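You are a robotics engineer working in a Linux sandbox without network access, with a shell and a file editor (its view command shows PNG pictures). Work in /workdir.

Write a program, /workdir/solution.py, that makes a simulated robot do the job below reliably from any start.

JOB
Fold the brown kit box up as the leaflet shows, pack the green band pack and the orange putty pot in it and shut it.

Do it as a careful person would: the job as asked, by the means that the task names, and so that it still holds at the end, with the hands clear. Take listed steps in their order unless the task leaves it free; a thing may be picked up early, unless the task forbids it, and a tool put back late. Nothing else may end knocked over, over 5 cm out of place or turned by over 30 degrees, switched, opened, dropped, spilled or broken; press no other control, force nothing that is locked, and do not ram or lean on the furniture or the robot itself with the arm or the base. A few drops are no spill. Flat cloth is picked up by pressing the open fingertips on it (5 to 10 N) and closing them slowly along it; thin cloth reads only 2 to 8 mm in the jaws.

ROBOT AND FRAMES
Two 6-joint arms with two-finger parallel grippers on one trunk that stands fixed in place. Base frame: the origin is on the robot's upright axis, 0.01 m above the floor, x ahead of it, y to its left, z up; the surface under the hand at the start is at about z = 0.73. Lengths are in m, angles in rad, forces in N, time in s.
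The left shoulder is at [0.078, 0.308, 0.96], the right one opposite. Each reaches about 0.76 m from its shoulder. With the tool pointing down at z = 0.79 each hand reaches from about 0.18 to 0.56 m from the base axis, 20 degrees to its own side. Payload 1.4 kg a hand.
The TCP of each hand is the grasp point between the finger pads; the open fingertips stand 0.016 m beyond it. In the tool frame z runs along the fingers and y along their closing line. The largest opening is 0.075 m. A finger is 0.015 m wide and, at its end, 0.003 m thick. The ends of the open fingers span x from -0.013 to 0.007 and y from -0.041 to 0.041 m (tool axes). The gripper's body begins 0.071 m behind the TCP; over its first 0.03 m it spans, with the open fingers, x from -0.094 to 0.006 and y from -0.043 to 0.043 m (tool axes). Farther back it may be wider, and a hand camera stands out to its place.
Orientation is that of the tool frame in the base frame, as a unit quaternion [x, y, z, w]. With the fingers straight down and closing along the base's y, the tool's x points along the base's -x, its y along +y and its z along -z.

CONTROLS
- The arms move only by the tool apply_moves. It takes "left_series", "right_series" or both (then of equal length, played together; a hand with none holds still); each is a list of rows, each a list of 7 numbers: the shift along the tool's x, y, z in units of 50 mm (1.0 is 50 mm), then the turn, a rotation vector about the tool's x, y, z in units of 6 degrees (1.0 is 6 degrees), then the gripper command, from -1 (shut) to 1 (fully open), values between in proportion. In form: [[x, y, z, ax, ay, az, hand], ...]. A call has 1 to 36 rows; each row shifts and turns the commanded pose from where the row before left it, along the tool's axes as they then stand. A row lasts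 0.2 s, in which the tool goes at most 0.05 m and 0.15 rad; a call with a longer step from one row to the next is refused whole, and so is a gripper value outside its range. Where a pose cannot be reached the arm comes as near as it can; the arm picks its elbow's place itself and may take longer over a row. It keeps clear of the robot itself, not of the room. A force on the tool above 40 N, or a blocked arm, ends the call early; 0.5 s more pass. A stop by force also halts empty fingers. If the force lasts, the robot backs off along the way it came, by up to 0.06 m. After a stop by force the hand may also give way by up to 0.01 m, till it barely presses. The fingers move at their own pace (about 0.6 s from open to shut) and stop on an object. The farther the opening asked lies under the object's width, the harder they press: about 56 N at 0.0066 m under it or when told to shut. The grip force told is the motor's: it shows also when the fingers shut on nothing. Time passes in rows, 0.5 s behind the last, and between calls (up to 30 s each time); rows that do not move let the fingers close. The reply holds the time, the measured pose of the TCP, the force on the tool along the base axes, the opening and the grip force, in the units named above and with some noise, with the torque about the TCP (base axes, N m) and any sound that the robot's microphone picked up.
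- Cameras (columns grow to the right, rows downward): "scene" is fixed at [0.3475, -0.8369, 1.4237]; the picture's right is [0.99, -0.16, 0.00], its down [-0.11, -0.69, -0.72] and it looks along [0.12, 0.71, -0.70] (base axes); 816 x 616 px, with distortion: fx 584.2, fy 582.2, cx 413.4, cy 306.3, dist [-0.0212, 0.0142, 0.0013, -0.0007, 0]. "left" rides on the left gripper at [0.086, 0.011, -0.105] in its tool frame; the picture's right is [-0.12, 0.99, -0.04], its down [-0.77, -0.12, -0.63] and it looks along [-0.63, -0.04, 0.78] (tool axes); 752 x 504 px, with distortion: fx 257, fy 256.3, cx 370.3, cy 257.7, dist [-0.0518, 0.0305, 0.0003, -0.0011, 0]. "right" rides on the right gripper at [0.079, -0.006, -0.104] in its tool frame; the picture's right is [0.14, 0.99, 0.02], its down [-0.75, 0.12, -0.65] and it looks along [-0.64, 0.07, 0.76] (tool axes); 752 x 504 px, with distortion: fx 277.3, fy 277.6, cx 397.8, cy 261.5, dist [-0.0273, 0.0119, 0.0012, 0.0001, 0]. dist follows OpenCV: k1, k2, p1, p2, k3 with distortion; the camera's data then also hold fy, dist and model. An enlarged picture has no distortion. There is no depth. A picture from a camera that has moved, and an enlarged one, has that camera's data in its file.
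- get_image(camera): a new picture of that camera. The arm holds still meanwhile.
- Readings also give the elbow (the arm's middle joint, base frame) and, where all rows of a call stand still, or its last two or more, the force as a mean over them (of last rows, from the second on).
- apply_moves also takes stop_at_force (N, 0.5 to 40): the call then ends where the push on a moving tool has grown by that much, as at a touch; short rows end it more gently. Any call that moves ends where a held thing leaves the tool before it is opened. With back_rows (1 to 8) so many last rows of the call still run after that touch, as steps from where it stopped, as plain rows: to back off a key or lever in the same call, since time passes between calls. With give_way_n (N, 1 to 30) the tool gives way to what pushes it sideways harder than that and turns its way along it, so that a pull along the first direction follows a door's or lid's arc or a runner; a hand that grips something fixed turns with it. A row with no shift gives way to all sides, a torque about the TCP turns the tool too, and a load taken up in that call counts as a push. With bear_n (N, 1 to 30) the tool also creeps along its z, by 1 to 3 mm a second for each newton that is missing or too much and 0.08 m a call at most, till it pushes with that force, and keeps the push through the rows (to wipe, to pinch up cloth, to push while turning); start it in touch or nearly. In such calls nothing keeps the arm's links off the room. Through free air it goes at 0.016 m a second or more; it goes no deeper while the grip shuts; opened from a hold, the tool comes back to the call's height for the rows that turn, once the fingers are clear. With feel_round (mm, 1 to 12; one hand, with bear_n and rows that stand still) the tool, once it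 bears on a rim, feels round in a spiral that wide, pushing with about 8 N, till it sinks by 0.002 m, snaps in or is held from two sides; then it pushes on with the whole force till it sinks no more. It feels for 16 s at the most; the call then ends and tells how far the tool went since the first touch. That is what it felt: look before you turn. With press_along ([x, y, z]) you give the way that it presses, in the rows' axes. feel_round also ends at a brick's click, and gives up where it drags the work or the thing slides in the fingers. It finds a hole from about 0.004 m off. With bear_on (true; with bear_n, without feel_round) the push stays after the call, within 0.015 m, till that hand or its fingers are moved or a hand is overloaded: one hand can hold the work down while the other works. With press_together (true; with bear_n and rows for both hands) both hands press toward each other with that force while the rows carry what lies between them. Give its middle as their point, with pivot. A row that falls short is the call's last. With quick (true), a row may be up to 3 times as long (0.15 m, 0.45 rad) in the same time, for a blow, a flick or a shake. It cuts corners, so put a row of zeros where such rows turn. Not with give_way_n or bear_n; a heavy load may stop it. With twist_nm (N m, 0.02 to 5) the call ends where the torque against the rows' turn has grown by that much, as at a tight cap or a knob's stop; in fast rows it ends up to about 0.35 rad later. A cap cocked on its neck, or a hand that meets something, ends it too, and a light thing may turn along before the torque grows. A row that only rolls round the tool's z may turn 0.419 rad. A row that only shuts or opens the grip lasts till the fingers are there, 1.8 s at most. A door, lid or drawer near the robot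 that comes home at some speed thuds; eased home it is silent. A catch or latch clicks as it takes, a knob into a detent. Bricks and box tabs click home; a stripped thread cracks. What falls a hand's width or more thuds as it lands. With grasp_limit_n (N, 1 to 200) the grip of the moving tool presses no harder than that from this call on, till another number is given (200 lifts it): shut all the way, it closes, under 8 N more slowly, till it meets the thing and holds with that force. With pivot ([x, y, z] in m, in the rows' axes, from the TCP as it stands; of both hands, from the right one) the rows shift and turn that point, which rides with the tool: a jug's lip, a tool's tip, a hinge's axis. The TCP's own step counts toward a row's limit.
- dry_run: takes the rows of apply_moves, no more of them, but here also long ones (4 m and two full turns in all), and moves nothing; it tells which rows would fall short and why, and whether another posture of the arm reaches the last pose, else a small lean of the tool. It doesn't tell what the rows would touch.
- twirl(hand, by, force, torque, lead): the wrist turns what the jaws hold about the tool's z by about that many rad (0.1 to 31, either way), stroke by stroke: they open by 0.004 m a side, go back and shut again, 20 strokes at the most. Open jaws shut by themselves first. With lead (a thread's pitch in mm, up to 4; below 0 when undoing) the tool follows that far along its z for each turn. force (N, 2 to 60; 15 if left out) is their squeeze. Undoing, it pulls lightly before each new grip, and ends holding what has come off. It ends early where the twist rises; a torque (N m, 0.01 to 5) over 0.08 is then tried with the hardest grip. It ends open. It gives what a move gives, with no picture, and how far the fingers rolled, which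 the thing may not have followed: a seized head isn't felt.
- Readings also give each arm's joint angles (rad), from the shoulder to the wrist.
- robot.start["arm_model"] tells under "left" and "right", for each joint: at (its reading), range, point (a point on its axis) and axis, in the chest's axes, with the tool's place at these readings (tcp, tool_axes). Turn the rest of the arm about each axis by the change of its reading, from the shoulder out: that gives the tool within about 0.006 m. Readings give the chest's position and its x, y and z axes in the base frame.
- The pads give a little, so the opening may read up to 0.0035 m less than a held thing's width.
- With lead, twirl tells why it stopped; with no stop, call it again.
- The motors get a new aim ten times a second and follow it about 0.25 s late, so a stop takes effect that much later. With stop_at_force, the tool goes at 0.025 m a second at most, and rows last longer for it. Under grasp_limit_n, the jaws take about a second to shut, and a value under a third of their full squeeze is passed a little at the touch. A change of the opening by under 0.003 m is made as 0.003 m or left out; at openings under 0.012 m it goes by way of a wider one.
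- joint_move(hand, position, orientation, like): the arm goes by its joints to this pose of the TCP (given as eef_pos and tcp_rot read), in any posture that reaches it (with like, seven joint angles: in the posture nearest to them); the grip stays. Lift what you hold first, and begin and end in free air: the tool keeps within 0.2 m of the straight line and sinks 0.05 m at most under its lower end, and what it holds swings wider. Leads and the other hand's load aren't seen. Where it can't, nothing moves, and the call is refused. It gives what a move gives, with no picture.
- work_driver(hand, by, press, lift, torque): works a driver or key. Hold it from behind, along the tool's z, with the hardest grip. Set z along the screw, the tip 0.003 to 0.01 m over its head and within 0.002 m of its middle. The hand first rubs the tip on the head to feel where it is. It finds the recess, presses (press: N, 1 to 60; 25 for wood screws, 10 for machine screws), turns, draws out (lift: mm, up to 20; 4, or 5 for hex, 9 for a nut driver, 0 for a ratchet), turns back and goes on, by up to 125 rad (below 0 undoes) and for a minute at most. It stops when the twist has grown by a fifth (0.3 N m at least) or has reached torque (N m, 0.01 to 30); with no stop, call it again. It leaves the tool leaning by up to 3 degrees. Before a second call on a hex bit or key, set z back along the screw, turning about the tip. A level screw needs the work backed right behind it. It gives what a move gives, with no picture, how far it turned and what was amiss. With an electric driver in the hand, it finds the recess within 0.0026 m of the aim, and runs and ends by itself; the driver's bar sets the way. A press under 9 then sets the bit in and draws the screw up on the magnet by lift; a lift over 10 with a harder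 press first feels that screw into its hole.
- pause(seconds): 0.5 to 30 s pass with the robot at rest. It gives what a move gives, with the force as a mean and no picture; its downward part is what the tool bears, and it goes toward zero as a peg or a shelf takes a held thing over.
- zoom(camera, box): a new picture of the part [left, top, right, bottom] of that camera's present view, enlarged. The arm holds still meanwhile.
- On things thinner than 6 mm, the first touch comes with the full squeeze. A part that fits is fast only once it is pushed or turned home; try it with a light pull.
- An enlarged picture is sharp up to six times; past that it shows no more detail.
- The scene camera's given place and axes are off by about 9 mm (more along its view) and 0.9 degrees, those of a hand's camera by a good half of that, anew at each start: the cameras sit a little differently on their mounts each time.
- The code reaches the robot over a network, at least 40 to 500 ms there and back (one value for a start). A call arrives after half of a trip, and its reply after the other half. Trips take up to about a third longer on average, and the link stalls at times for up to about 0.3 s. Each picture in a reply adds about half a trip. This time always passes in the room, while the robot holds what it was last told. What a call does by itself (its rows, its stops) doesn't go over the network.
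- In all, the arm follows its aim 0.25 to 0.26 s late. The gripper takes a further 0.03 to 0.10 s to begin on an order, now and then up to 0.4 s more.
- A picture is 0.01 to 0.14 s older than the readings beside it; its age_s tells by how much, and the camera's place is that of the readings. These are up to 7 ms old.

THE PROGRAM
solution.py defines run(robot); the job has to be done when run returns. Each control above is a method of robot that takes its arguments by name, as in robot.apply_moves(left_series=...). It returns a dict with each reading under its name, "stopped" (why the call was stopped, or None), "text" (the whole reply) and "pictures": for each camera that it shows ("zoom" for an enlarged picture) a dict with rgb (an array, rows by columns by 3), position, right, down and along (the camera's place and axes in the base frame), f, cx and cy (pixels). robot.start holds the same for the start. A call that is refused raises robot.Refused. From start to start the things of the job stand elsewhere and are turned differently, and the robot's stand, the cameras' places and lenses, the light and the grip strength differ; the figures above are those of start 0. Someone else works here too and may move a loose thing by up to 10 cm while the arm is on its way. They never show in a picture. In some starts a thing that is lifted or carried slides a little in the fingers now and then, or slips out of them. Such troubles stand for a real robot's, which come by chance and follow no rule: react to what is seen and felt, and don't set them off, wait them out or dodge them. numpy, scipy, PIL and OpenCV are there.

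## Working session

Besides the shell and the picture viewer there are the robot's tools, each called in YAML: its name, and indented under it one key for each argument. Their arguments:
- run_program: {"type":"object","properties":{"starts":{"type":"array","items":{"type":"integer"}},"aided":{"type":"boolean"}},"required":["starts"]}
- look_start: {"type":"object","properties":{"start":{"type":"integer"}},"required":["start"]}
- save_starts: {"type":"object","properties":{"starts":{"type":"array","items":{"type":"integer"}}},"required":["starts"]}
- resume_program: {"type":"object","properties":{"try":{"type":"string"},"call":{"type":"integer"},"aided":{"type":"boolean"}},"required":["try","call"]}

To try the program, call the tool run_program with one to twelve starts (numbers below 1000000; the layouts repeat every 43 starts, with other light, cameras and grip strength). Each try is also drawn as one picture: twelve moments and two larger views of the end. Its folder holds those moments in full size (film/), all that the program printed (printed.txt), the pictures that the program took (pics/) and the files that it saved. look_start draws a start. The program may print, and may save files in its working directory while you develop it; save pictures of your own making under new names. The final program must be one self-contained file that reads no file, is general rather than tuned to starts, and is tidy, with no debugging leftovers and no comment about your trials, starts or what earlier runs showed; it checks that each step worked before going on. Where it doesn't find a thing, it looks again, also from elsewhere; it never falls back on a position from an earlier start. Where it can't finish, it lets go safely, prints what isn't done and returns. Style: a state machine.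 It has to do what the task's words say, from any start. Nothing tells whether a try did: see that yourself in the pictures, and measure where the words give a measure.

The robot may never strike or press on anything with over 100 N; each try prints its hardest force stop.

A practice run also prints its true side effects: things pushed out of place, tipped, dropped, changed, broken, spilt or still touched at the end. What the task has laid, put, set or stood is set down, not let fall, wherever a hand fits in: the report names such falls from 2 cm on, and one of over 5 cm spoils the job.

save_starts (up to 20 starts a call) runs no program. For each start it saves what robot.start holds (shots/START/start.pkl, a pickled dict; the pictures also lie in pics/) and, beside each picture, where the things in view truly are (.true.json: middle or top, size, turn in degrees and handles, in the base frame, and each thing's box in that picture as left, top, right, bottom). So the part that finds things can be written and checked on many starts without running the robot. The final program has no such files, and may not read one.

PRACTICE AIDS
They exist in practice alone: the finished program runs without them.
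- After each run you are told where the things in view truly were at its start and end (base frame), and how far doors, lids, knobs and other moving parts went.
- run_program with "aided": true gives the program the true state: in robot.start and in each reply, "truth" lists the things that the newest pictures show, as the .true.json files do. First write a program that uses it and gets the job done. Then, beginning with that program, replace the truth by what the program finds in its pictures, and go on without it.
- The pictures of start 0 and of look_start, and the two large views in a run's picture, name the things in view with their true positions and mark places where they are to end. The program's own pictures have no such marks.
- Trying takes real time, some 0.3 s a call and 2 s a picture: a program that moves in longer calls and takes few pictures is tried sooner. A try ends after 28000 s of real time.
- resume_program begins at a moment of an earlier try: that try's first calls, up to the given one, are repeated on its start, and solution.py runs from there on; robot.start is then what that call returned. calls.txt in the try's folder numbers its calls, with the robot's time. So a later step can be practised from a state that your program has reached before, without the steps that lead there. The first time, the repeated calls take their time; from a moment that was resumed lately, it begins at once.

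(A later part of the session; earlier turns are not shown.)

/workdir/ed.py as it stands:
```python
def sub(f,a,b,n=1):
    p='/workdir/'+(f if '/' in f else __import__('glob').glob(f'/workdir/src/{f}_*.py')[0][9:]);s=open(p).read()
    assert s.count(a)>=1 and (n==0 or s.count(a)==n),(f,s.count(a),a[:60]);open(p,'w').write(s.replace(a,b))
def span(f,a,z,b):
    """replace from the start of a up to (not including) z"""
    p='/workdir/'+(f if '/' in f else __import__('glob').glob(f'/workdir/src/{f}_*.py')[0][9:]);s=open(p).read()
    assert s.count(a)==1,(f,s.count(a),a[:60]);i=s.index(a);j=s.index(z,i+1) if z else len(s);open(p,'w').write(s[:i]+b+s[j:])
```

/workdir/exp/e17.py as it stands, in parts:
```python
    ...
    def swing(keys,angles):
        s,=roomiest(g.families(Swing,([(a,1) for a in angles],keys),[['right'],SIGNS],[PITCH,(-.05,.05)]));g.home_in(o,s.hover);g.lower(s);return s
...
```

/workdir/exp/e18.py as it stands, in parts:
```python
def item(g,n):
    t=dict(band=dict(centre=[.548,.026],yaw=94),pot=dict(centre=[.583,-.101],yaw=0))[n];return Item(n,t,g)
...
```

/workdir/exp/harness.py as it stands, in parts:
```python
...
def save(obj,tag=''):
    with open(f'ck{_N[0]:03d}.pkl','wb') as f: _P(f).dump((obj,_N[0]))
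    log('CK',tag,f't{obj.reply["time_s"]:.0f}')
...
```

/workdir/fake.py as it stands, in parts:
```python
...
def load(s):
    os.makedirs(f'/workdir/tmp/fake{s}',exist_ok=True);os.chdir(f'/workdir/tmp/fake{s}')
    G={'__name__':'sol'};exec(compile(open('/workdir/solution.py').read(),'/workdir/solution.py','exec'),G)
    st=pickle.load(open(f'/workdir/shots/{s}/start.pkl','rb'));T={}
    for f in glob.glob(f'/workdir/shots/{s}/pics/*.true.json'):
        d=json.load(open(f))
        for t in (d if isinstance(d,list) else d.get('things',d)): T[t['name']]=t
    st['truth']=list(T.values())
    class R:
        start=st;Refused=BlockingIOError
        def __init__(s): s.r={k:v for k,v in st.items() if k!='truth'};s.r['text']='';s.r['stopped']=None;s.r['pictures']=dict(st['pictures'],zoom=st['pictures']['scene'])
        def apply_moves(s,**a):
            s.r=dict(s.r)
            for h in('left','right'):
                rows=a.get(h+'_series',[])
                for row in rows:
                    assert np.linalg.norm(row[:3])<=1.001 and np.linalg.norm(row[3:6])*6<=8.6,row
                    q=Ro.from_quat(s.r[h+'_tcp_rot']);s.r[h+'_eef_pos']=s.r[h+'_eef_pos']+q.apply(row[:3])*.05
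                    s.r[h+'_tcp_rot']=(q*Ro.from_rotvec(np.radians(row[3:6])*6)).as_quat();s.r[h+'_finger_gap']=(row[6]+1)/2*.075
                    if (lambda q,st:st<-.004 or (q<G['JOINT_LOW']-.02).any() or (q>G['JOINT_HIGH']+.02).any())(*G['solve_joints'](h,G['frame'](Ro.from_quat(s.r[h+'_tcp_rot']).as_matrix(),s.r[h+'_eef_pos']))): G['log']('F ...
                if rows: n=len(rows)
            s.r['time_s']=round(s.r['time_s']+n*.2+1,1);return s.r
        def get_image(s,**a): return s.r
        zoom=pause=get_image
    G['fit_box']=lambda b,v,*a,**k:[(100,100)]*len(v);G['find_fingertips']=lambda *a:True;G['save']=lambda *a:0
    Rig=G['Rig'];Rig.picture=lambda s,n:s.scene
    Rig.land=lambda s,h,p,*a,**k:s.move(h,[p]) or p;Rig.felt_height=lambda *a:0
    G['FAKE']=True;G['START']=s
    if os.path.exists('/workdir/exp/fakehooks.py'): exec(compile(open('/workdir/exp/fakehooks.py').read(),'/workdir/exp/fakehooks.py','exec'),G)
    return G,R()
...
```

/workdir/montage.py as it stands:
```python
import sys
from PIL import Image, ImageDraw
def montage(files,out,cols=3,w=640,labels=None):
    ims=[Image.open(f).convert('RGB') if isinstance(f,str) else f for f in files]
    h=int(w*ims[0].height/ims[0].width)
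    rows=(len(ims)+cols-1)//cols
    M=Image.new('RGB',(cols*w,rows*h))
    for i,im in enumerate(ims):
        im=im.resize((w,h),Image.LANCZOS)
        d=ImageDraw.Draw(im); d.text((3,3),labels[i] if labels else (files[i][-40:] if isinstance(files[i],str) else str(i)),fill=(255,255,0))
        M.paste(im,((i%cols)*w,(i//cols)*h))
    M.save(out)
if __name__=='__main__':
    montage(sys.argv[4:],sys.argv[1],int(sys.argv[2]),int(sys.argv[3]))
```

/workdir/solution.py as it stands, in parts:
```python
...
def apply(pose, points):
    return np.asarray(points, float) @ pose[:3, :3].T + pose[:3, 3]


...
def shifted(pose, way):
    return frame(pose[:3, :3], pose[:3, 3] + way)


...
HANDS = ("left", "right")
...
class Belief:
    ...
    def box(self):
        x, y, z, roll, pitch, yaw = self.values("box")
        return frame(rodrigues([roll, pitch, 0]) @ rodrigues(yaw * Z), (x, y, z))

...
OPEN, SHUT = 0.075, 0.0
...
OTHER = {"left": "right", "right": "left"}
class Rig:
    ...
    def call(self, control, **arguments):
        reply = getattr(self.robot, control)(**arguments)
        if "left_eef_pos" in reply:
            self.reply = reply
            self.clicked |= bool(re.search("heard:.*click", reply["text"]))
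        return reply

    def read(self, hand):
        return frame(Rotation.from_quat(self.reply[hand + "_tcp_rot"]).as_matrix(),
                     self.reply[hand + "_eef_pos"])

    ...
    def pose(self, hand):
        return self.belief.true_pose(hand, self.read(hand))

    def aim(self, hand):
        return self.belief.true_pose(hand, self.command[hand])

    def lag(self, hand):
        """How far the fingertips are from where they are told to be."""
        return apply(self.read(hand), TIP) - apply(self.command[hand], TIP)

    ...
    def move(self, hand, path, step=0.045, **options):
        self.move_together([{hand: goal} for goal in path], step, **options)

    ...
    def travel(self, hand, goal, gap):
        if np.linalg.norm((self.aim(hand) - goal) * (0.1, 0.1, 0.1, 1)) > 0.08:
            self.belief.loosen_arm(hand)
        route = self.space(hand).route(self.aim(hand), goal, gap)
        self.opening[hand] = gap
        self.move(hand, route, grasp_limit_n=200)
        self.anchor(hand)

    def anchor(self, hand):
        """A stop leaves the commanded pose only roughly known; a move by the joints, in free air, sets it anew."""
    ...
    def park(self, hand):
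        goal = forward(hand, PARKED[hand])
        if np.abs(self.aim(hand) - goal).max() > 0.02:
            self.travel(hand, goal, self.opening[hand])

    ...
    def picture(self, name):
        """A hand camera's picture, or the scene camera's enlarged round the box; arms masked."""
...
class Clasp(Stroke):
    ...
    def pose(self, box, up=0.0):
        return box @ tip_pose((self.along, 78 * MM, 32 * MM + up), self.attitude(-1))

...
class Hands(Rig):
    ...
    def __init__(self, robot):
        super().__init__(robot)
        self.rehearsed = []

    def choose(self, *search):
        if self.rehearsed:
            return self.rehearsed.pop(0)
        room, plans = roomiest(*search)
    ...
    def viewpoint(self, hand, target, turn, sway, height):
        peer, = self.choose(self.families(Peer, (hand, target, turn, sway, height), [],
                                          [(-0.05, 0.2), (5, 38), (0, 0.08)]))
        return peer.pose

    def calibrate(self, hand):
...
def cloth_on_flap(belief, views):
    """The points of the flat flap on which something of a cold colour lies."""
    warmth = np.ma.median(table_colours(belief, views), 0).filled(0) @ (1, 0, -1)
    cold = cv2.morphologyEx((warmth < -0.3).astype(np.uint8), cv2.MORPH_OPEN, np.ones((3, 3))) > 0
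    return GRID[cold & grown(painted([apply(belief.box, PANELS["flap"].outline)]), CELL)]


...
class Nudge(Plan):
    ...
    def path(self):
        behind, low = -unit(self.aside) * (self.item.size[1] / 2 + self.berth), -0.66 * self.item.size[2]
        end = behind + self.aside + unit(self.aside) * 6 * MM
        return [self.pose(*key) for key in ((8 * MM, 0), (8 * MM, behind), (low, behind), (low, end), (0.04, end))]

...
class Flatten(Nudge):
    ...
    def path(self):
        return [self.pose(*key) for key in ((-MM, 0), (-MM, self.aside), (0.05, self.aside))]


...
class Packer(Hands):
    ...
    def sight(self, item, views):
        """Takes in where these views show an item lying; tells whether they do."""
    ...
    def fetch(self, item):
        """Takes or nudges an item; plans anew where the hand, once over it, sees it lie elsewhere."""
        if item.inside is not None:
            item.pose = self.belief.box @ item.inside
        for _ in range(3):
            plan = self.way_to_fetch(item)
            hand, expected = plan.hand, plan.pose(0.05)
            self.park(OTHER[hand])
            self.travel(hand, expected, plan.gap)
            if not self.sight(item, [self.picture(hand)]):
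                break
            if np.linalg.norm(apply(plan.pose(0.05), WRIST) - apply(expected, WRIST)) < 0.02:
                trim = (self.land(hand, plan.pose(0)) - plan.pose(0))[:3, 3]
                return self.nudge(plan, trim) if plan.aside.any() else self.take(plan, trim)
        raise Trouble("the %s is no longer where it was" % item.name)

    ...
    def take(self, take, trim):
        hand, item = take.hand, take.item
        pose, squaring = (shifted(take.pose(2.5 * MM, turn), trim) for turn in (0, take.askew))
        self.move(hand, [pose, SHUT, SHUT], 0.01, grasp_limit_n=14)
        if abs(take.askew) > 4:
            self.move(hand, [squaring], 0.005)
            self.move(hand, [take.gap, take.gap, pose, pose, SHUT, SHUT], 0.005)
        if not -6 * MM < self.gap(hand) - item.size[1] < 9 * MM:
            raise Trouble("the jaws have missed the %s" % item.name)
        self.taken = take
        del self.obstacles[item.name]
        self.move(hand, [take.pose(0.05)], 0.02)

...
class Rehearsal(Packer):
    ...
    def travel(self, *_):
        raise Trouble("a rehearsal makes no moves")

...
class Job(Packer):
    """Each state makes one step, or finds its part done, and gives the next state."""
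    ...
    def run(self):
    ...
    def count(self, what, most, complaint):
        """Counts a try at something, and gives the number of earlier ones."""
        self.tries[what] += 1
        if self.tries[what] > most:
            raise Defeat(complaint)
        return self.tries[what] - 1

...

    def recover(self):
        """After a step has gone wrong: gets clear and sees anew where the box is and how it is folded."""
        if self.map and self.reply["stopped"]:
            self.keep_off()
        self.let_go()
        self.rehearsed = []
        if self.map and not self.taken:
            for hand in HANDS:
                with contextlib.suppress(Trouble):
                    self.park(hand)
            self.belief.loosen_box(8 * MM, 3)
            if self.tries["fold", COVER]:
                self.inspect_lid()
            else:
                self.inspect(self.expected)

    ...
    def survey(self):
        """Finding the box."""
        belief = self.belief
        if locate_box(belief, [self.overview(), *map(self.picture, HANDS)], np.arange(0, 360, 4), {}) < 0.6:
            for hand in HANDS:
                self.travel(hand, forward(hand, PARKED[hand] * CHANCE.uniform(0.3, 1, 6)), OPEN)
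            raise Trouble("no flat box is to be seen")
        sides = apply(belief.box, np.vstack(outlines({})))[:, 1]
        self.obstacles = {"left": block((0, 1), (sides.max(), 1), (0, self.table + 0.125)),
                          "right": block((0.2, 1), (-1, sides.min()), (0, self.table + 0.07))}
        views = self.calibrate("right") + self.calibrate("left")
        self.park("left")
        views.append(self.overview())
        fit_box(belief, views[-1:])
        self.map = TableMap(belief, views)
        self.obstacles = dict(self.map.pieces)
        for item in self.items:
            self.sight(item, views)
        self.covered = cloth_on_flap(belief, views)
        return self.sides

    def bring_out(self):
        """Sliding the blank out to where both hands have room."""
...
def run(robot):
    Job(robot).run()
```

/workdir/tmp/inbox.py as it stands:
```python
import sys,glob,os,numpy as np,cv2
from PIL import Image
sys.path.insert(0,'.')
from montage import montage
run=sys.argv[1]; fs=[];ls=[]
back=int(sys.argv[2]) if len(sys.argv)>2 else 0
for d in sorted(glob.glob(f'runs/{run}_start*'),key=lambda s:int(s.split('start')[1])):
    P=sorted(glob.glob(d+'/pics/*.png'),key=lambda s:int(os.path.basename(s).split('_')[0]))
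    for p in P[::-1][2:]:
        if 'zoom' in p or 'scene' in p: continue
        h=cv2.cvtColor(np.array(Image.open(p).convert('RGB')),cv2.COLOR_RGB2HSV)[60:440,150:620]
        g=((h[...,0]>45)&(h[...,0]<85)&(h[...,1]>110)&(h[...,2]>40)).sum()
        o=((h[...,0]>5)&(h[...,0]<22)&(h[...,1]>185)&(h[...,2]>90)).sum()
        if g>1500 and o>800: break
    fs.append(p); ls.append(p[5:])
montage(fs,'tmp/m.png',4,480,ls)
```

resume_program:
  try: "107_start112"
  call: 12

```text
start 112: the program ran to its end; ended at 6 s after 0 calls; force stops 0; side effects: none; picture: runs/109_start112/film.png
truly, at the start (base frame, m): brown kit box middle [0.347, -0.038, 0.738], turned -150.0 degrees; green band pack middle [0.555, 0.166, 0.755], turned 102.0 degrees; brown kit box inside top [0.348, -0.039, 0.739], turned -150.0 degrees; orange putty pot middle [0.521, 0.071, 0.758], turned 143.0 degrees; suction unit middle [0.284, 0.302, 0.795], turned -177.0 degrees; brown kit box right lid wing middle [0.359, -0.278, 0.738], turned to 0.0 degrees (shut 90.0, open 0.0); brown kit box right back ear middle [0.297, -0.19, 0.738], turned to 0.0 degrees (shut 90.0, open 0.0); green lead middle [0.39, 0.403, 0.749]; electrotherapy board middle [0.39, 0.405, 0.741], turned -175.0 degrees; yellow lead middle [0.387, 0.434, 0.749]; black lead middle [0.385, 0.464, 0.749]; blue shorts middle [0.379, -0.494, 0.769], its own corners (two of the hem, then the upper outer ends) [[0.327, -0.49, 0.737], [0.344, -0.608, 0.737], [0.453, -0.612, 0.741], [0.466, -0.461, 0.739]], the middle of its top edge [0.404, -0.571, 0.737], 19% lying open; brown kit box right side middle [0.244, -0.096, 0.738], turned to 0.0 degrees (shut 90.0, open 0.0); brown kit box inner wall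 middle [0.264, 0.108, 0.738], turned to -0.0 degrees (shut 90.0, open 0.0); brown kit box lid middle [0.451, -0.222, 0.738], turned to 0.0 degrees (shut 90.0, open 0.0); red lead middle [0.382, 0.495, 0.749]
truly, at the end (base frame, m): brown kit box middle [0.347, -0.038, 0.738], turned -150.0 degrees; green band pack middle [0.555, 0.166, 0.755], turned 102.0 degrees; brown kit box inside top [0.348, -0.039, 0.739], turned -150.0 degrees; orange putty pot middle [0.521, 0.071, 0.758], turned 143.0 degrees; suction unit middle [0.284, 0.302, 0.795], turned -177.0 degrees; brown kit box right lid wing middle [0.359, -0.278, 0.738], turned to 0.0 degrees (shut 90.0, open 0.0); brown kit box right back ear middle [0.297, -0.19, 0.738], turned to 0.0 degrees (shut 90.0, open 0.0); green lead middle [0.39, 0.403, 0.749]; electrotherapy board middle [0.39, 0.405, 0.741], turned -175.0 degrees; yellow lead middle [0.387, 0.434, 0.749]; black lead middle [0.385, 0.464, 0.749]; blue shorts middle [0.379, -0.494, 0.769], its own corners (two of the hem, then the upper outer ends) [[0.327, -0.49, 0.737], [0.344, -0.608, 0.737], [0.453, -0.612, 0.741], [0.466, -0.461, 0.739]], the middle of its top edge [0.404, -0.571, 0.737], 19% lying open; brown kit box right side middle [0.244, -0.096, 0.738], turned to 0.0 degrees (shut 90.0, open 0.0); brown kit box inner wall middle [0.264, 0.108, 0.738], turned to -0.0 degrees (shut 90.0, open 0.0); brown kit box lid middle [0.451, -0.222, 0.738], turned to 0.0 degrees (shut 90.0, open 0.0); red lead middle [0.382, 0.495, 0.749]
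truly, parts that move: brown kit box right lid wing turns from 90 (shut) to 0 (open) degrees: 0 at the start, 0 to 0 on the way, 0 at the end; brown kit box right back ear turns from 90 (shut) to 0 (open) degrees: 0 at the start, 0 to 0 on the way, 0 at the end; brown kit box right side turns from 90 (shut) to 0 (open) degrees: 0 at the start, 0 to 0 on the way, 0 at the end; brown kit box inner wall turns from 90 (shut) to 0 (open) degrees: -0 at the start, -0 to -0 on the way, -0 at the end; brown kit box lid turns from 90 (shut) to 0 (open) degrees: 0 at the start, 0 to 0 on the way, 0 at the end
None
time_s: 5.9
left_eef_pos: [0.2449, 0.3118, 0.8754]
left_tcp_rot: [0.124, 0.932, 0.046, 0.339]
left_ft_force: [-0.7, 0.1, -2.4]
left_torque: [0.0, -0.03, -0.02]
left_finger_gap: 0.0749
left_gripper_force: 0.0
left_joint angles: [-0.002, -0.897, 0.0, 2.859, 0.483, 1.571, -0.267]
left_elbow: [-0.1261, 0.2999, 1.1251]
left hand out of reach, approached as far as the arm can: row 1 (row 1: the arm would meet the robot's body; short by 0.011 m and 0.052 rad)
right_eef_pos: [0.2401, -0.3136, 0.8722]
right_tcp_rot: [-0.125, 0.934, -0.05, 0.33]
right_ft_force: [-0.1, -0.1, 0.3]
right_torque: [0.01, 0.0, 0.02]
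right_finger_gap: 0.0749
right_gripper_force: 0.0
right_joint angles: [0.0, -0.901, 0.0, 2.864, 0.499, 1.581, -0.271]
right_elbow: [-0.127, -0.3, 1.124]
left joints allow a turn about the tool's z of: [1.222, 0.0]
chest position: [-0.0002, -0.0002, 0.9601]
chest axes: [[1.0, 0.0, 0.0], [0.0, 1.0, 0.0], [0.0, 0.0, 1.0]]
```

```bash
cd /workdir && cp old/tidy106.py solution.py
```

```text
(no output)
```

```bash
cd /workdir && cat > tmp/f36.py <<'EOF'
from ed import *
sub('j', '''            if not self.sight(item, [self.picture(hand)]):
                break
''', '''            if not self.sight(item, [self.picture(hand)]):
                break
            if item.packed is not None:
                return None
''')
sub('j', '''        self.taken = take
        del self.obstacles[item.name]
''', '''        self.taken = take
        self.obstacles.pop(item.name, None)
''')
sub('k', '''    def recover(self):
''', '''    def stretch(self):
        """Brings arms that are folded back beside the trunk forward, where they are free to swing."""
        for hand in HANDS:
            if self.reply[hand + "_elbow"][0] < -0.05:
                self.move(hand, [shifted(self.aim(hand), np.array([0.12, 0, 0.06]))], 0.02)
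                self.anchor(hand)

    def recover(self):
''')
sub('k', '''        self.rehearsed = []
        if self.map and not self.taken:
''', '''        self.rehearsed = []
        if not self.map:
            self.stretch()
        elif not self.taken:
''')
EOF
PYTHONPATH=. python3 tmp/f36.py && python3 strip.py old/tidy110.py && python3 -m py_compile old/tidy110.py && diff old/tidy106.py old/tidy110.py; grep -n "self.fetch(" -B14 -A16 old/tidy110.py; grep -n "self.recover()" -B22 -A12 old/tidy110.py
python3 - <<'EOF'
s=open('/workdir/old/tidy110.py').read()
old='''        self.covered = cloth_on_flap(belief, views)
        return self.sides
'''
assert s.count(old)==1
s=s.replace(old,'''        self.covered = cloth_on_flap(belief, views)
        print("SURVEY OK", belief.box[:3,3], belief.yaw, [(i.name, None if i.pose is None else i.pose[:3,3]) for i in self.items], self.adrift)
        raise RuntimeError("end of test")
''')
open('/workdir/solution.py','w').write(s)
EOF
```

```text
unused local stands {'box'}
unused local stands {'box'}
unused local stands {'box'}
unused local stands {'box'}
3259 lines; 0 long
2723a2724,2725
>             if item.packed is not None:
>                 return None
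2744c2746
<         del self.obstacles[item.name]
---
>         self.obstacles.pop(item.name, None)
2936a2939,2945
>     def stretch(self):
>         """Brings arms that are folded back beside the trunk forward, where they are free to swing."""
>         for hand in HANDS:
>             if self.reply[hand + "_elbow"][0] < -0.05:
>                 self.move(hand, [shifted(self.aim(hand), np.array([0.12, 0, 0.06]))], 0.02)
>                 self.anchor(hand)
> 
2943c2952,2954
<         if self.map and not self.taken:
---
>         if not self.map:
>             self.stretch()
>         elif not self.taken:
2864-    """Each state makes one step, or finds its part done, and gives the next state."""
2865-
2866-    def __init__(self, robot):
2867-        super().__init__(robot)
2868-        self.tries, self.covered = collections.Counter(), []
2869-
2870-    @property
2871-    def walls(self):
2872-        """The sides by which the box can be gripped."""
2873-        return [side for side in SIDES if self.belief.angles[side] > 60]
2874-
2875-    @property
2876-    def cover(self):
2877-        """How far the lid has come over, from 0 where it lies flat to 180 where it is level on top."""
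2878-        return self.belief.angles["back"] + self.belief.angles["lid"]
2879-
2880-    def run(self):
2881-        state, upset = self.survey, False
2882-        try:
2883-            while state:
2884-                try:
2885-                    if upset:
2886:                        self.recover()
2887-                    upset = False
2888-                    state = state()
2889-                except (Trouble, self.robot.Refused) as trouble:
2890-                    upset = True
2891-                    self.count(state.__name__, 10, trouble)
2892-        except Defeat as defeat:
2893-            print("Not done: %s, and all that follows it (%s)." % (state.__doc__.lower().rstrip("."), defeat))
2894-        self.withdraw()
2895-
2896-    def count(self, what, most, complaint):
2897-        """Counts a try at something, and gives the number of earlier ones."""
2898-        self.tries[what] += 1
```

resume_program:
  try: "107_start112"
  call: 4

```text
start 112: the program crashed; ended at 2 s after 0 calls; force stops 0; side effects: none; picture: runs/110_start112/film.png
truly, at the start (base frame, m): brown kit box middle [0.347, -0.038, 0.738], turned -150.0 degrees; green band pack middle [0.555, 0.166, 0.755], turned 102.0 degrees; brown kit box inside top [0.348, -0.039, 0.739], turned -150.0 degrees; orange putty pot middle [0.521, 0.071, 0.758], turned 143.0 degrees; suction unit middle [0.284, 0.302, 0.795], turned -177.0 degrees; brown kit box right lid wing middle [0.359, -0.278, 0.738], turned to 0.0 degrees (shut 90.0, open 0.0); brown kit box right back ear middle [0.297, -0.19, 0.738], turned to 0.0 degrees (shut 90.0, open 0.0); green lead middle [0.39, 0.403, 0.749]; electrotherapy board middle [0.39, 0.405, 0.741], turned -175.0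 degrees; yellow lead middle [0.387, 0.434, 0.749]; black lead middle [0.385, 0.464, 0.749]; blue shorts middle [0.379, -0.494, 0.769], its own corners (two of the hem, then the upper outer ends) [[0.327, -0.49, 0.737], [0.344, -0.608, 0.737], [0.453, -0.612, 0.741], [0.466, -0.461, 0.739]], the middle of its top edge [0.404, -0.571, 0.737], 19% lying open; brown kit box right side middle [0.244, -0.096, 0.738], turned to 0.0 degrees (shut 90.0, open 0.0); brown kit box inner wall middle [0.264, 0.108, 0.738], turned to -0.0 degrees (shut 90.0, open 0.0); brown kit box lid middle [0.451, -0.222, 0.738], turned to 0.0 degrees (shut 90.0, open 0.0); red lead middle [0.382, 0.495, 0.749]
truly, at the end (base frame, m): brown kit box middle [0.347, -0.038, 0.738], turned -150.0 degrees; green band pack middle [0.555, 0.166, 0.755], turned 102.0 degrees; brown kit box inside top [0.348, -0.039, 0.739], turned -150.0 degrees; orange putty pot middle [0.521, 0.071, 0.758], turned 143.0 degrees; suction unit middle [0.284, 0.302, 0.795], turned -177.0 degrees; brown kit box right lid wing middle [0.359, -0.278, 0.738], turned to 0.0 degrees (shut 90.0, open 0.0); brown kit box right back ear middle [0.297, -0.19, 0.738], turned to 0.0 degrees (shut 90.0, open 0.0); green lead middle [0.39, 0.403, 0.749]; electrotherapy board middle [0.39, 0.405, 0.741], turned -175.0 degrees; yellow lead middle [0.387, 0.434, 0.749]; black lead middle [0.385, 0.464, 0.749]; blue shorts middle [0.379, -0.494, 0.769], its own corners (two of the hem, then the upper outer ends) [[0.327, -0.49, 0.737], [0.344, -0.608, 0.737], [0.453, -0.612, 0.741], [0.466, -0.461, 0.739]], the middle of its top edge [0.404, -0.571, 0.737], 19% lying open; brown kit box right side middle [0.244, -0.096, 0.738], turned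 to 0.0 degrees (shut 90.0, open 0.0); brown kit box inner wall middle [0.264, 0.108, 0.738], turned to -0.0 degrees (shut 90.0, open 0.0); brown kit box lid middle [0.451, -0.222, 0.738], turned to 0.0 degrees (shut 90.0, open 0.0); red lead middle [0.382, 0.495, 0.749]
truly, parts that move: brown kit box right lid wing turns from 90 (shut) to 0 (open) degrees: 0 at the start, 0 to 0 on the way, 0 at the end; brown kit box right back ear turns from 90 (shut) to 0 (open) degrees: 0 at the start, 0 to 0 on the way, 0 at the end; brown kit box right side turns from 90 (shut) to 0 (open) degrees: 0 at the start, 0 to 0 on the way, 0 at the end; brown kit box inner wall turns from 90 (shut) to 0 (open) degrees: -0 at the start, -0 to -0 on the way, -0 at the end; brown kit box lid turns from 90 (shut) to 0 (open) degrees: 0 at the start, 0 to 0 on the way, 0 at the end
Traceback (most recent call last):
  File "solution.py", line 3259, in run
    Job(robot).run()
    ~~~^^^^^^^
  File "solution.py", line 2867, in __init__
    super().__init__(robot)
    ~~~~~~~~~~~~~~~~^^^^^^^
  File "solution.py", line 2624, in __init__
    super().__init__(robot)
    ~~~~~~~~~~~~~~~~^^^^^^^
  File "solution.py", line 1678, in __init__
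    super().__init__(robot)
    ~~~~~~~~~~~~~~~~^^^^^^^
  File "solution.py", line 1024, in __init__
    self.belief = Belief(robot.start)
                  ~~~~~~^^^^^^^^^^^^^
  File "solution.py", line 343, in __init__
    self.mount[hand] = inverse(tool) @ View(hand, start["pictures"][hand]).read
                                                  ~~~~~~~~~~~~~~~~~^^^^^^
KeyError: 'left'
```

```bash
cd /workdir && cp old/tidy110.py solution.py && rm -f tmp/m.png && python3 tmp/inbox.py 107 | tail -5
```

```text
(no output)
```

View /workdir/tmp/m.png

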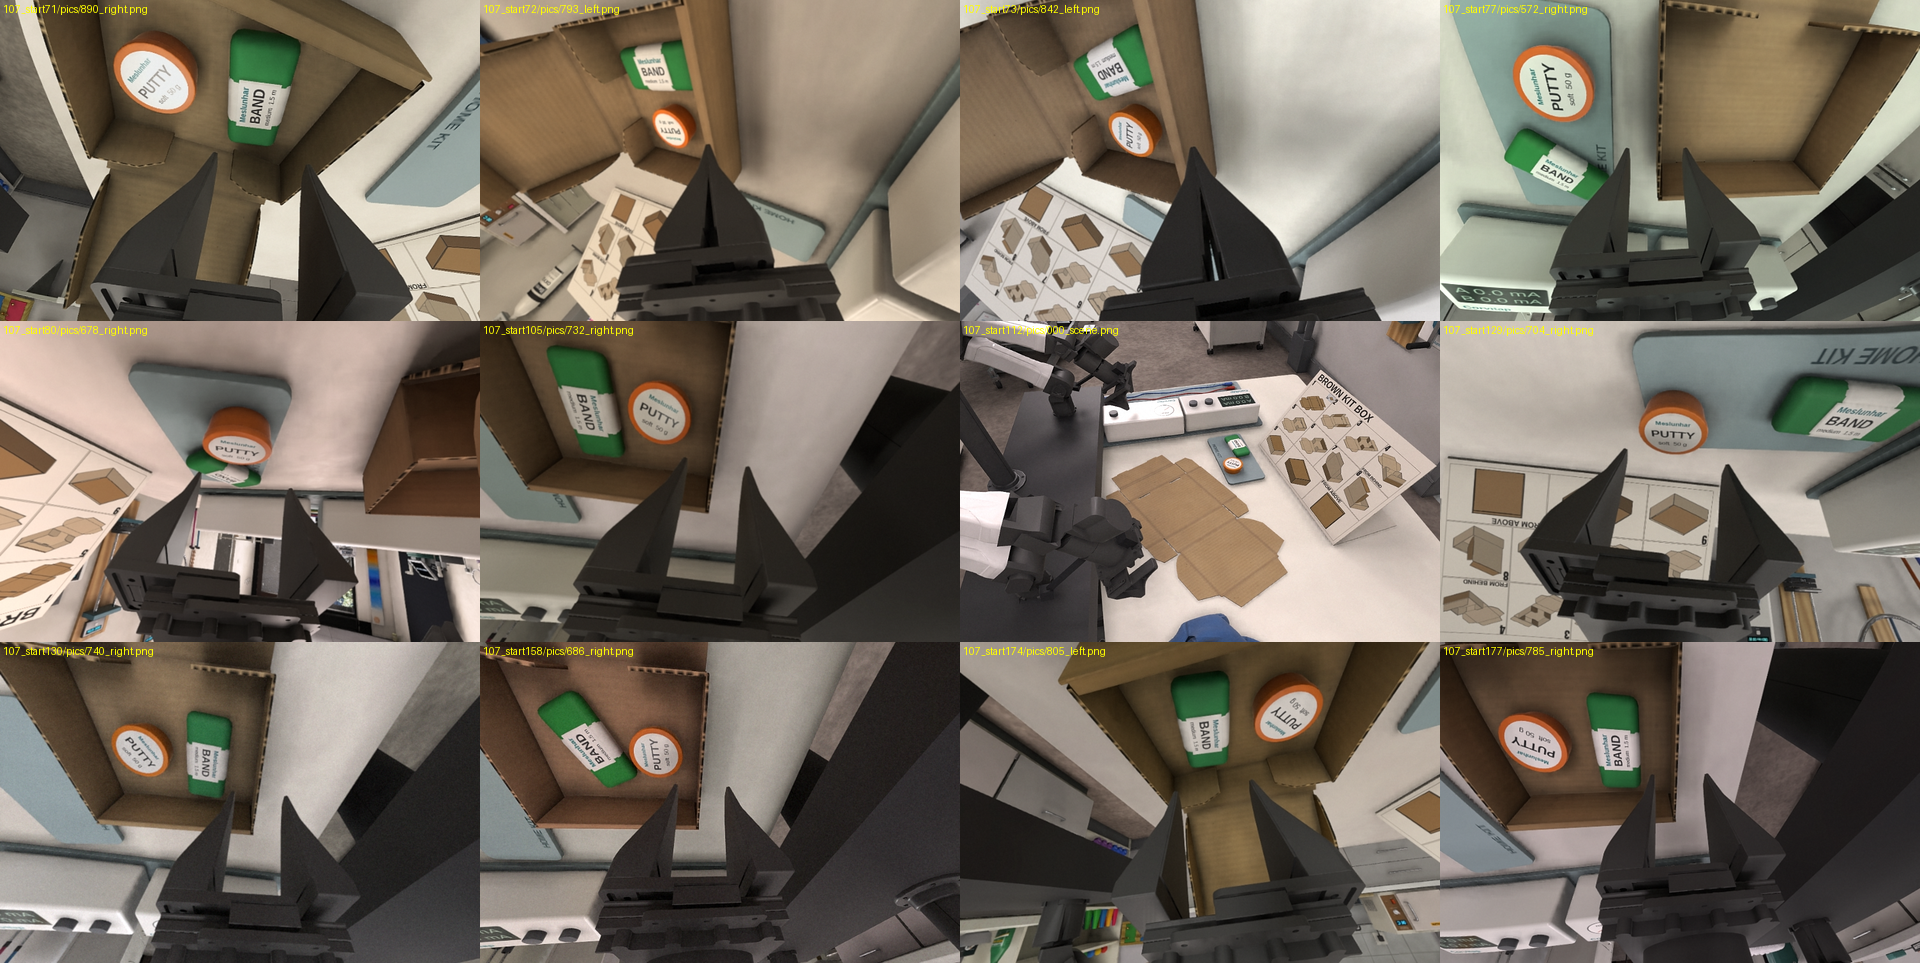

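```bash
cd /workdir && python3 - <<'EOF'
s=open('/workdir/old/tidy110.py').read()
old='''        self.covered = cloth_on_flap(belief, views)
        return self.sides
'''
assert s.count(old)==1
s=s.replace(old,'''        print("SURVEY OK", belief.box[:3,3], belief.yaw, [(i.name, None if i.pose is None else i.pose[:3,3]) for i in self.items], self.adrift, self.tries)
        return None
''')
old='''        views = self.calibrate("right") + self.calibrate("left")
'''
assert s.count(old)==1
s=s.replace(old,'''        for hand in ("right", "left"):
            self.park(OTHER[hand])
            self.travel(hand, self.viewpoint(hand, apply(self.belief.box, (0, 0, 0)), 70, 15, 0.16), OPEN)
            print("REACHED", hand, self.lag(hand), self.reply[hand + "_eef_pos"])
        print("MOVES OK", belief.box[:3, 3], belief.yaw, self.adrift, self.tries)
        return None
''')
old='''    Job(robot).run()
'''
assert s.count(old)==1
s=s.replace(old,'''    robot.start["pictures"] = {c: robot.get_image(camera=c)["pictures"][c] for c in ("scene", "left", "right")}
    Job(robot).run()
''')
open('/workdir/solution.py','w').write(s)
EOF
grep -n "robot.start\|start\[" old/tidy110.py; grep -n "fetch" old/tidy110.py
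```

```text
341:            model = start["arm_model"][hand]
342:            tool = frame(nearest_rotation(model["tool_axes"]), start[hand + "_eef_pos"])
343:            self.mount[hand] = inverse(tool) @ View(hand, start["pictures"][hand]).read
1023:        self.reply = robot.start
1024:        self.belief = Belief(robot.start)
1025:        self.scene = View("scene", robot.start["pictures"]["scene"])
2700:    def way_to_fetch(self, item):
2713:    def fetch(self, item):
2718:            plan = self.way_to_fetch(item)
3230:        steps = [functools.partial(Packer.fetch, item=item) for item in self.loose]
```

resume_program:
  try: "107_start112"
  call: 4

```text
start 112: the program ran to its end; ended at 20 s after 21 calls; force stops 0; side effects: none; picture: runs/111_start112/film.png
truly, at the start (base frame, m): brown kit box middle [0.347, -0.038, 0.738], turned -150.0 degrees; green band pack middle [0.555, 0.166, 0.755], turned 102.0 degrees; brown kit box inside top [0.348, -0.039, 0.739], turned -150.0 degrees; orange putty pot middle [0.521, 0.071, 0.758], turned 143.0 degrees; suction unit middle [0.284, 0.302, 0.795], turned -177.0 degrees; brown kit box right lid wing middle [0.359, -0.278, 0.738], turned to 0.0 degrees (shut 90.0, open 0.0); brown kit box right back ear middle [0.297, -0.19, 0.738], turned to 0.0 degrees (shut 90.0, open 0.0); green lead middle [0.39, 0.403, 0.749]; electrotherapy board middle [0.39, 0.405, 0.741], turned -175.0 degrees; yellow lead middle [0.387, 0.434, 0.749]; black lead middle [0.385, 0.464, 0.749]; blue shorts middle [0.379, -0.494, 0.769], its own corners (two of the hem, then the upper outer ends) [[0.327, -0.49, 0.737], [0.344, -0.608, 0.737], [0.453, -0.612, 0.741], [0.466, -0.461, 0.739]],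 the middle of its top edge [0.404, -0.571, 0.737], 19% lying open; brown kit box right side middle [0.244, -0.096, 0.738], turned to 0.0 degrees (shut 90.0, open 0.0); brown kit box inner wall middle [0.264, 0.108, 0.738], turned to -0.0 degrees (shut 90.0, open 0.0); brown kit box lid middle [0.451, -0.222, 0.738], turned to 0.0 degrees (shut 90.0, open 0.0); red lead middle [0.382, 0.495, 0.749]
truly, at the end (base frame, m): brown kit box middle [0.347, -0.038, 0.738], turned -150.0 degrees; green band pack middle [0.555, 0.166, 0.755], turned 102.0 degrees; brown kit box inside top [0.348, -0.039, 0.739], turned -150.0 degrees; orange putty pot middle [0.521, 0.071, 0.758], turned 143.0 degrees; brown kit box right lid wing middle [0.359, -0.278, 0.738], turned to 0.0 degrees (shut 90.0, open 0.0); brown kit box right back ear middle [0.297, -0.19, 0.738], turned to 0.0 degrees (shut 90.0, open 0.0); blue shorts middle [0.379, -0.494, 0.769], its own corners (two of the hem, then the upper outer ends) [[0.327, -0.49, 0.737], [0.344, -0.608, 0.737], [0.453, -0.612, 0.741], [0.466, -0.461, 0.739]], the middle of its top edge [0.404, -0.571, 0.737], 19% lying open; brown kit box right side middle [0.244, -0.096, 0.738], turned to 0.0 degrees (shut 90.0, open 0.0); brown kit box lid middle [0.451, -0.222, 0.738], turned to 0.0 degrees (shut 90.0, open 0.0); red plug middle [0.154, 0.476, 0.753], turned -84.0 degrees; brown kit box back wall middle [0.4, -0.132, 0.738], turned to -0.0 degrees (shut 90.0, open 0.0); blue plug middle [0.151, 0.507, 0.753], turned 94.0 degrees; suction unit middle [0.284, 0.302, 0.795], turned -177.0 degrees; red lead middle [0.382, 0.495, 0.749]; black lead middle [0.385, 0.464, 0.749]; blue lead middle [0.379, 0.527, 0.749]
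truly, parts that move: brown kit box right lid wing turns from 90 (shut) to 0 (open) degrees: 0 at the start, 0 to 0 on the way, 0 at the end; brown kit box right back ear turns from 90 (shut) to 0 (open) degrees: 0 at the start, 0 to 0 on the way, 0 at the end; brown kit box right side turns from 90 (shut) to 0 (open) degrees: 0 at the start, 0 to 0 on the way, 0 at the end; brown kit box inner wall turns from 90 (shut) to 0 (open) degrees: -0 at the start, -0 to -0 on the way, -0 at the end; brown kit box lid turns from 90 (shut) to 0 (open) degrees: 0 at the start, 0 to 0 on the way, 0 at the end; brown kit box back wall turns from 90 (shut) to 0 (open) degrees: -0 at the start, -0 to -0 on the way, -0 at the end; brown kit box lid flap turns from 90 (shut) to 0 (open) degrees: 0 at the start, 0 to 0 on the way, 0 at the end
Not done: finding the box, and all that follows it (a move was cut short).
```

```bash
cd /workdir && cp old/tidy110.py solution.py && grep -n "def pack(" -A32 solution.py; rm -f tmp/m.png; python3 - <<'EOF'
import glob,os
from PIL import Image, ImageDraw
fs=sorted([f for f in glob.glob('/workdir/runs/107_start129/pics/*.png') if 'scene' not in f and 'zoom' not in f], key=lambda f:int(os.path.basename(f).split('_')[0]))
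fs=[f for f in fs if int(os.path.basename(f).split('_')[0])>704]
step=max(1,len(fs)/12)
sel=[fs[int(i*step)] for i in range(min(12,len(fs)))]
for s in (129,177):
    sel+=sorted(glob.glob('/workdir/runs/107_start%d/film/*.png'%s))[-2:]
W=Image.new('RGB',(1920,1280))
for i,f in enumerate(sel[:16]):
    im=Image.open(f).convert('RGB').resize((480,320)); ImageDraw.Draw(im).text((3,3),f[14:],fill='yellow'); W.paste(im,(i%4*480,i//4*320))
W.save('/workdir/tmp/m.png')
EOF
```

```text
3217:    def pack(self):
3218-        """Packing the band pack and the putty pot clear of the lid's wings and flap."""
3219-        if self.taken:
3220-            self.put()
3221-        for item in self.loose:
3222-            item.fallen &= self.tries["pack"] < 6
3223-            self.seek(item)
3224-        if not self.loose:
3225-            return self.shut
3226-        self.count("take", 12, "the %s cannot be taken" % self.loose[0].name)
3227-        for item in self.loose:
3228-            if item.inside is not None:
3229-                item.leeway += 2 * MM
3230-        steps = [functools.partial(Packer.fetch, item=item) for item in self.loose]
3231-        if steps[1:]:
3232-            steps.sort(key=lambda step: Rehearsal(self, self.belief.stand, step).strain)
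3233-        self.perform(PACK_PLACE, steps[0])
3234-        return self.pack
3235-
3236-    def shut(self):
3237-        """Shutting the lid."""
3238-        self.locked = tuple(ROLLED) + EARS
3239-        if self.cover < 51 and self.tries["fold", LID] < 3:
3240-            self.tries["fold", LID] += 1
3241-            self.perform(LID_PLACE, Hands.raise_back)
3242-            return self.shut
3243-        if self.cover > TUCKED_IN:
3244-            self.count(("press", COVER), 3, "the lid does not go right down")
3245-            self.press_lid()
3246-        else:
3247-            self.count(("fold", COVER), 6, "the lid does not stay shut")
3248-            self.perform(SHUT_PLACE, Hands.shut_lid)
3249-        return self.check
```

View /workdir/tmp/m.png

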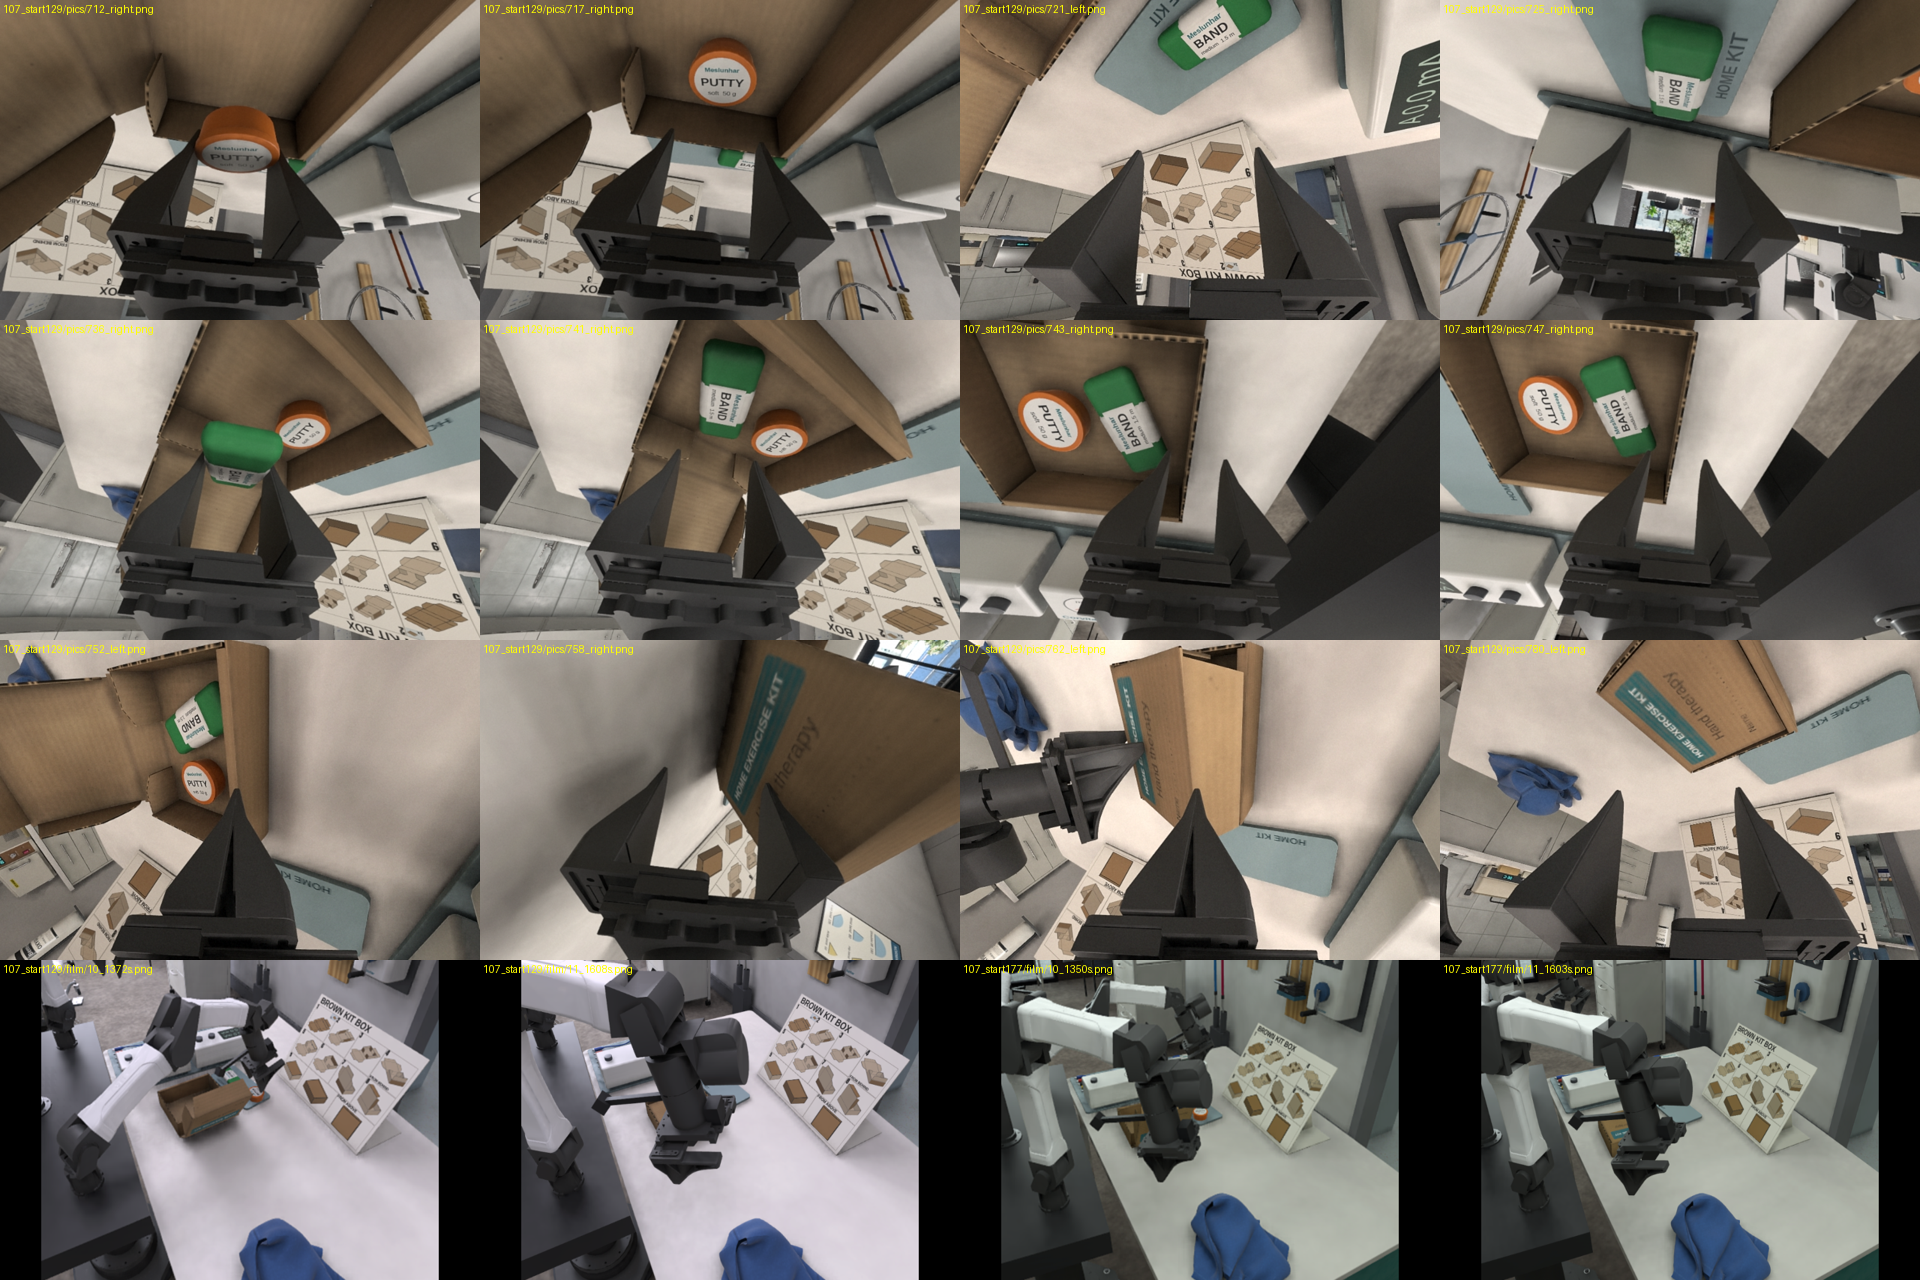

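```bash
cd /workdir && cat runs/111_start112/calls.txt | tr '\n' ';' && tail -22 runs/107_start80/printed.txt && grep -n "def within_reach" -A16 old/tidy110.py && grep -n "^LIMITS\|^RANGE\|^JOINT" -A2 old/tidy110.py; python3 - <<'EOF'
s=open('/workdir/old/tidy110.py').read()
old='''        views = self.calibrate("right") + self.calibrate("left")
'''
s=s.replace(old,'''        for hand in ("right", "left"):
            self.park(OTHER[hand])
            self.travel(hand, self.viewpoint(hand, apply(self.belief.box, (0, 0, 0)), 70, 15, 0.16), OPEN)
            print("REACHED", hand, self.lag(hand), self.reply[hand + "_eef_pos"])
        print("MOVES OK", belief.box[:3, 3], belief.yaw, self.adrift, self.tries)
        return None
''')
s=s.replace('''    Job(robot).run()
''','''    robot.start["pictures"] = {c: robot.get_image(camera=c)["pictures"][c] for c in ("scene", "left", "right")}
    Job(robot).run()
''')
old='''        if "left_eef_pos" in reply:
'''
assert s.count(old)==1
s=s.replace(old,'''        if control != "get_image":
            import traceback
            print(control, [f.name for f in traceback.extract_stack()[-6:-1]], {k: len(v) for k, v in arguments.items() if "series" in k}, reply["stopped"], [l for l in reply["text"].splitlines() if "reach" in l or "joint angles" in l or "eef_pos" in l or "elbow" in l])
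'''+old)
s=s.replace("self.count(state.__name__, 10, trouble)","self.count(state.__name__, 3, trouble)")
open('/workdir/solution.py','w').write(s)
EOF
```

```text
1 0.1 s get_image;2 0.2 s get_image;3 0.3 s get_image;4 2.0 s apply_moves;5 2.1 s get_image;6 2.2 s get_image;7 2.3 s get_image;8 2.4 s get_image;9 2.6 s get_image;10 2.7 s get_image;11 4.6 s apply_moves;12 6.5 s apply_moves;13 7.3 s joint_move;14 8.1 s apply_moves;15 8.9 s apply_moves;16 9.7 s apply_moves;17 10.5 s apply_moves;18 11.3 s apply_moves;19 12.1 s apply_moves;20 12.8 s apply_moves;21 13.6 s apply_moves;22 14.4 s apply_moves;23 15.2 s apply_moves;24 19.2 s apply_moves;25 20.0 s apply_moves;Traceback (most recent call last):
  File "<frozen runpy>", line 203, in _run_module_as_main
  File "<frozen runpy>", line 88, in _run_code
  File "solution.py", line 3247, in run
    Job(robot).run()
    ~~~~~~~~~~~~~~^^
  File "solution.py", line 2886, in run
    state = state()
  File "solution.py", line 3222, in pack
    self.perform(PACK_PLACE, steps[0])
    ~~~~~~~~~~~~^^^^^^^^^^^^^^^^^^^^^^
  File "solution.py", line 3038, in perform
    return step(self)
  File "solution.py", line 2726, in fetch
    return self.nudge(plan, trim) if plan.aside.any() else self.take(plan, trim)
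                                                           ~~~~~~~~~^^^^^^^^^^^^
  File "solution.py", line 2744, in take
    del self.obstacles[item.name]
        ~~~~~~~~~~~~~~^^^^^^^^^^^
KeyError: 'green band pack'
163:def within_reach(hand, pose):
164-    """This pose, or one near it that the joints allow; too far out, the hand falls short but does not sink."""
165-    joints = solve_joints(hand, pose)[0]
166-    low, high = JOINT_LOW + 0.02, JOINT_HIGH - 0.02
167-    allowed = np.clip(joints + max(low[2] - joints[2], 0) * DRAWING_IN, low, high)
168-    return pose if (allowed == joints).all() else forward(hand, allowed)
169-
170-
171-def block(xs, ys, zs):
172-    return np.array([(x, y, z) for x in xs for y in ys for z in zs], float)
173-
174-
175-@functools.lru_cache(200)
176-def hand_parts(gap):
177-    """Convex pieces of a hand in its tool frame: the fingers from their tips, body and camera."""
178-    levels = [(16, -4, 3), (-9, -27, 7.5), (-33, -50, 17), (-54, -92, 22), (-63, -92, 22)]
179-    parts = [np.vstack([block((back, 7), (0, sign * thick), (z,)) * MM + sign * gap / 2 * Y
100:JOINT_POINTS = np.array([[0, 0, 0], [0.02, 0, 0], [0.02, 0, 0.264], [0.265, 0, 0.324],
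101-                         [0.339, 0, 0.324], [0.339, 0, 0.324]])
102:JOINT_AXES = np.array([Z, Y, Y, Y, Z, X])
103:JOINT_PIVOTS = [pivot(*joint) for joint in zip(JOINT_POINTS, JOINT_AXES)]
104:JOINT_LOW = np.array([-2.58, -1.536, -1.0, -1.536, -1.536, -2.059])
105:JOINT_HIGH = np.array([2.58, 2.059, 1.483, 1.536, 1.536, 2.059])
106:JOINT_USUAL = np.array([0, 0.5, 0.2, 0.7, 0, 0])
107-DRAWING_IN = np.array([0, -0.49, 1, -0.51, 0, 0])  # Takes the hand straight towards the shoulder.
108-TOOL_AT_ZERO = frame(np.array([-Z, Y, X]).T, (0.5053, 0, 0.28))
--
218:JOINT_STIFFNESS = np.array([290.0, 290, 270, 9.2, 9.2, 9.2])
219-
220-
--
310:JOINT_PLAY = np.array([0.003, 0.003, 0.004, 0.007, 0.007, 0.007])
311-
312-
```

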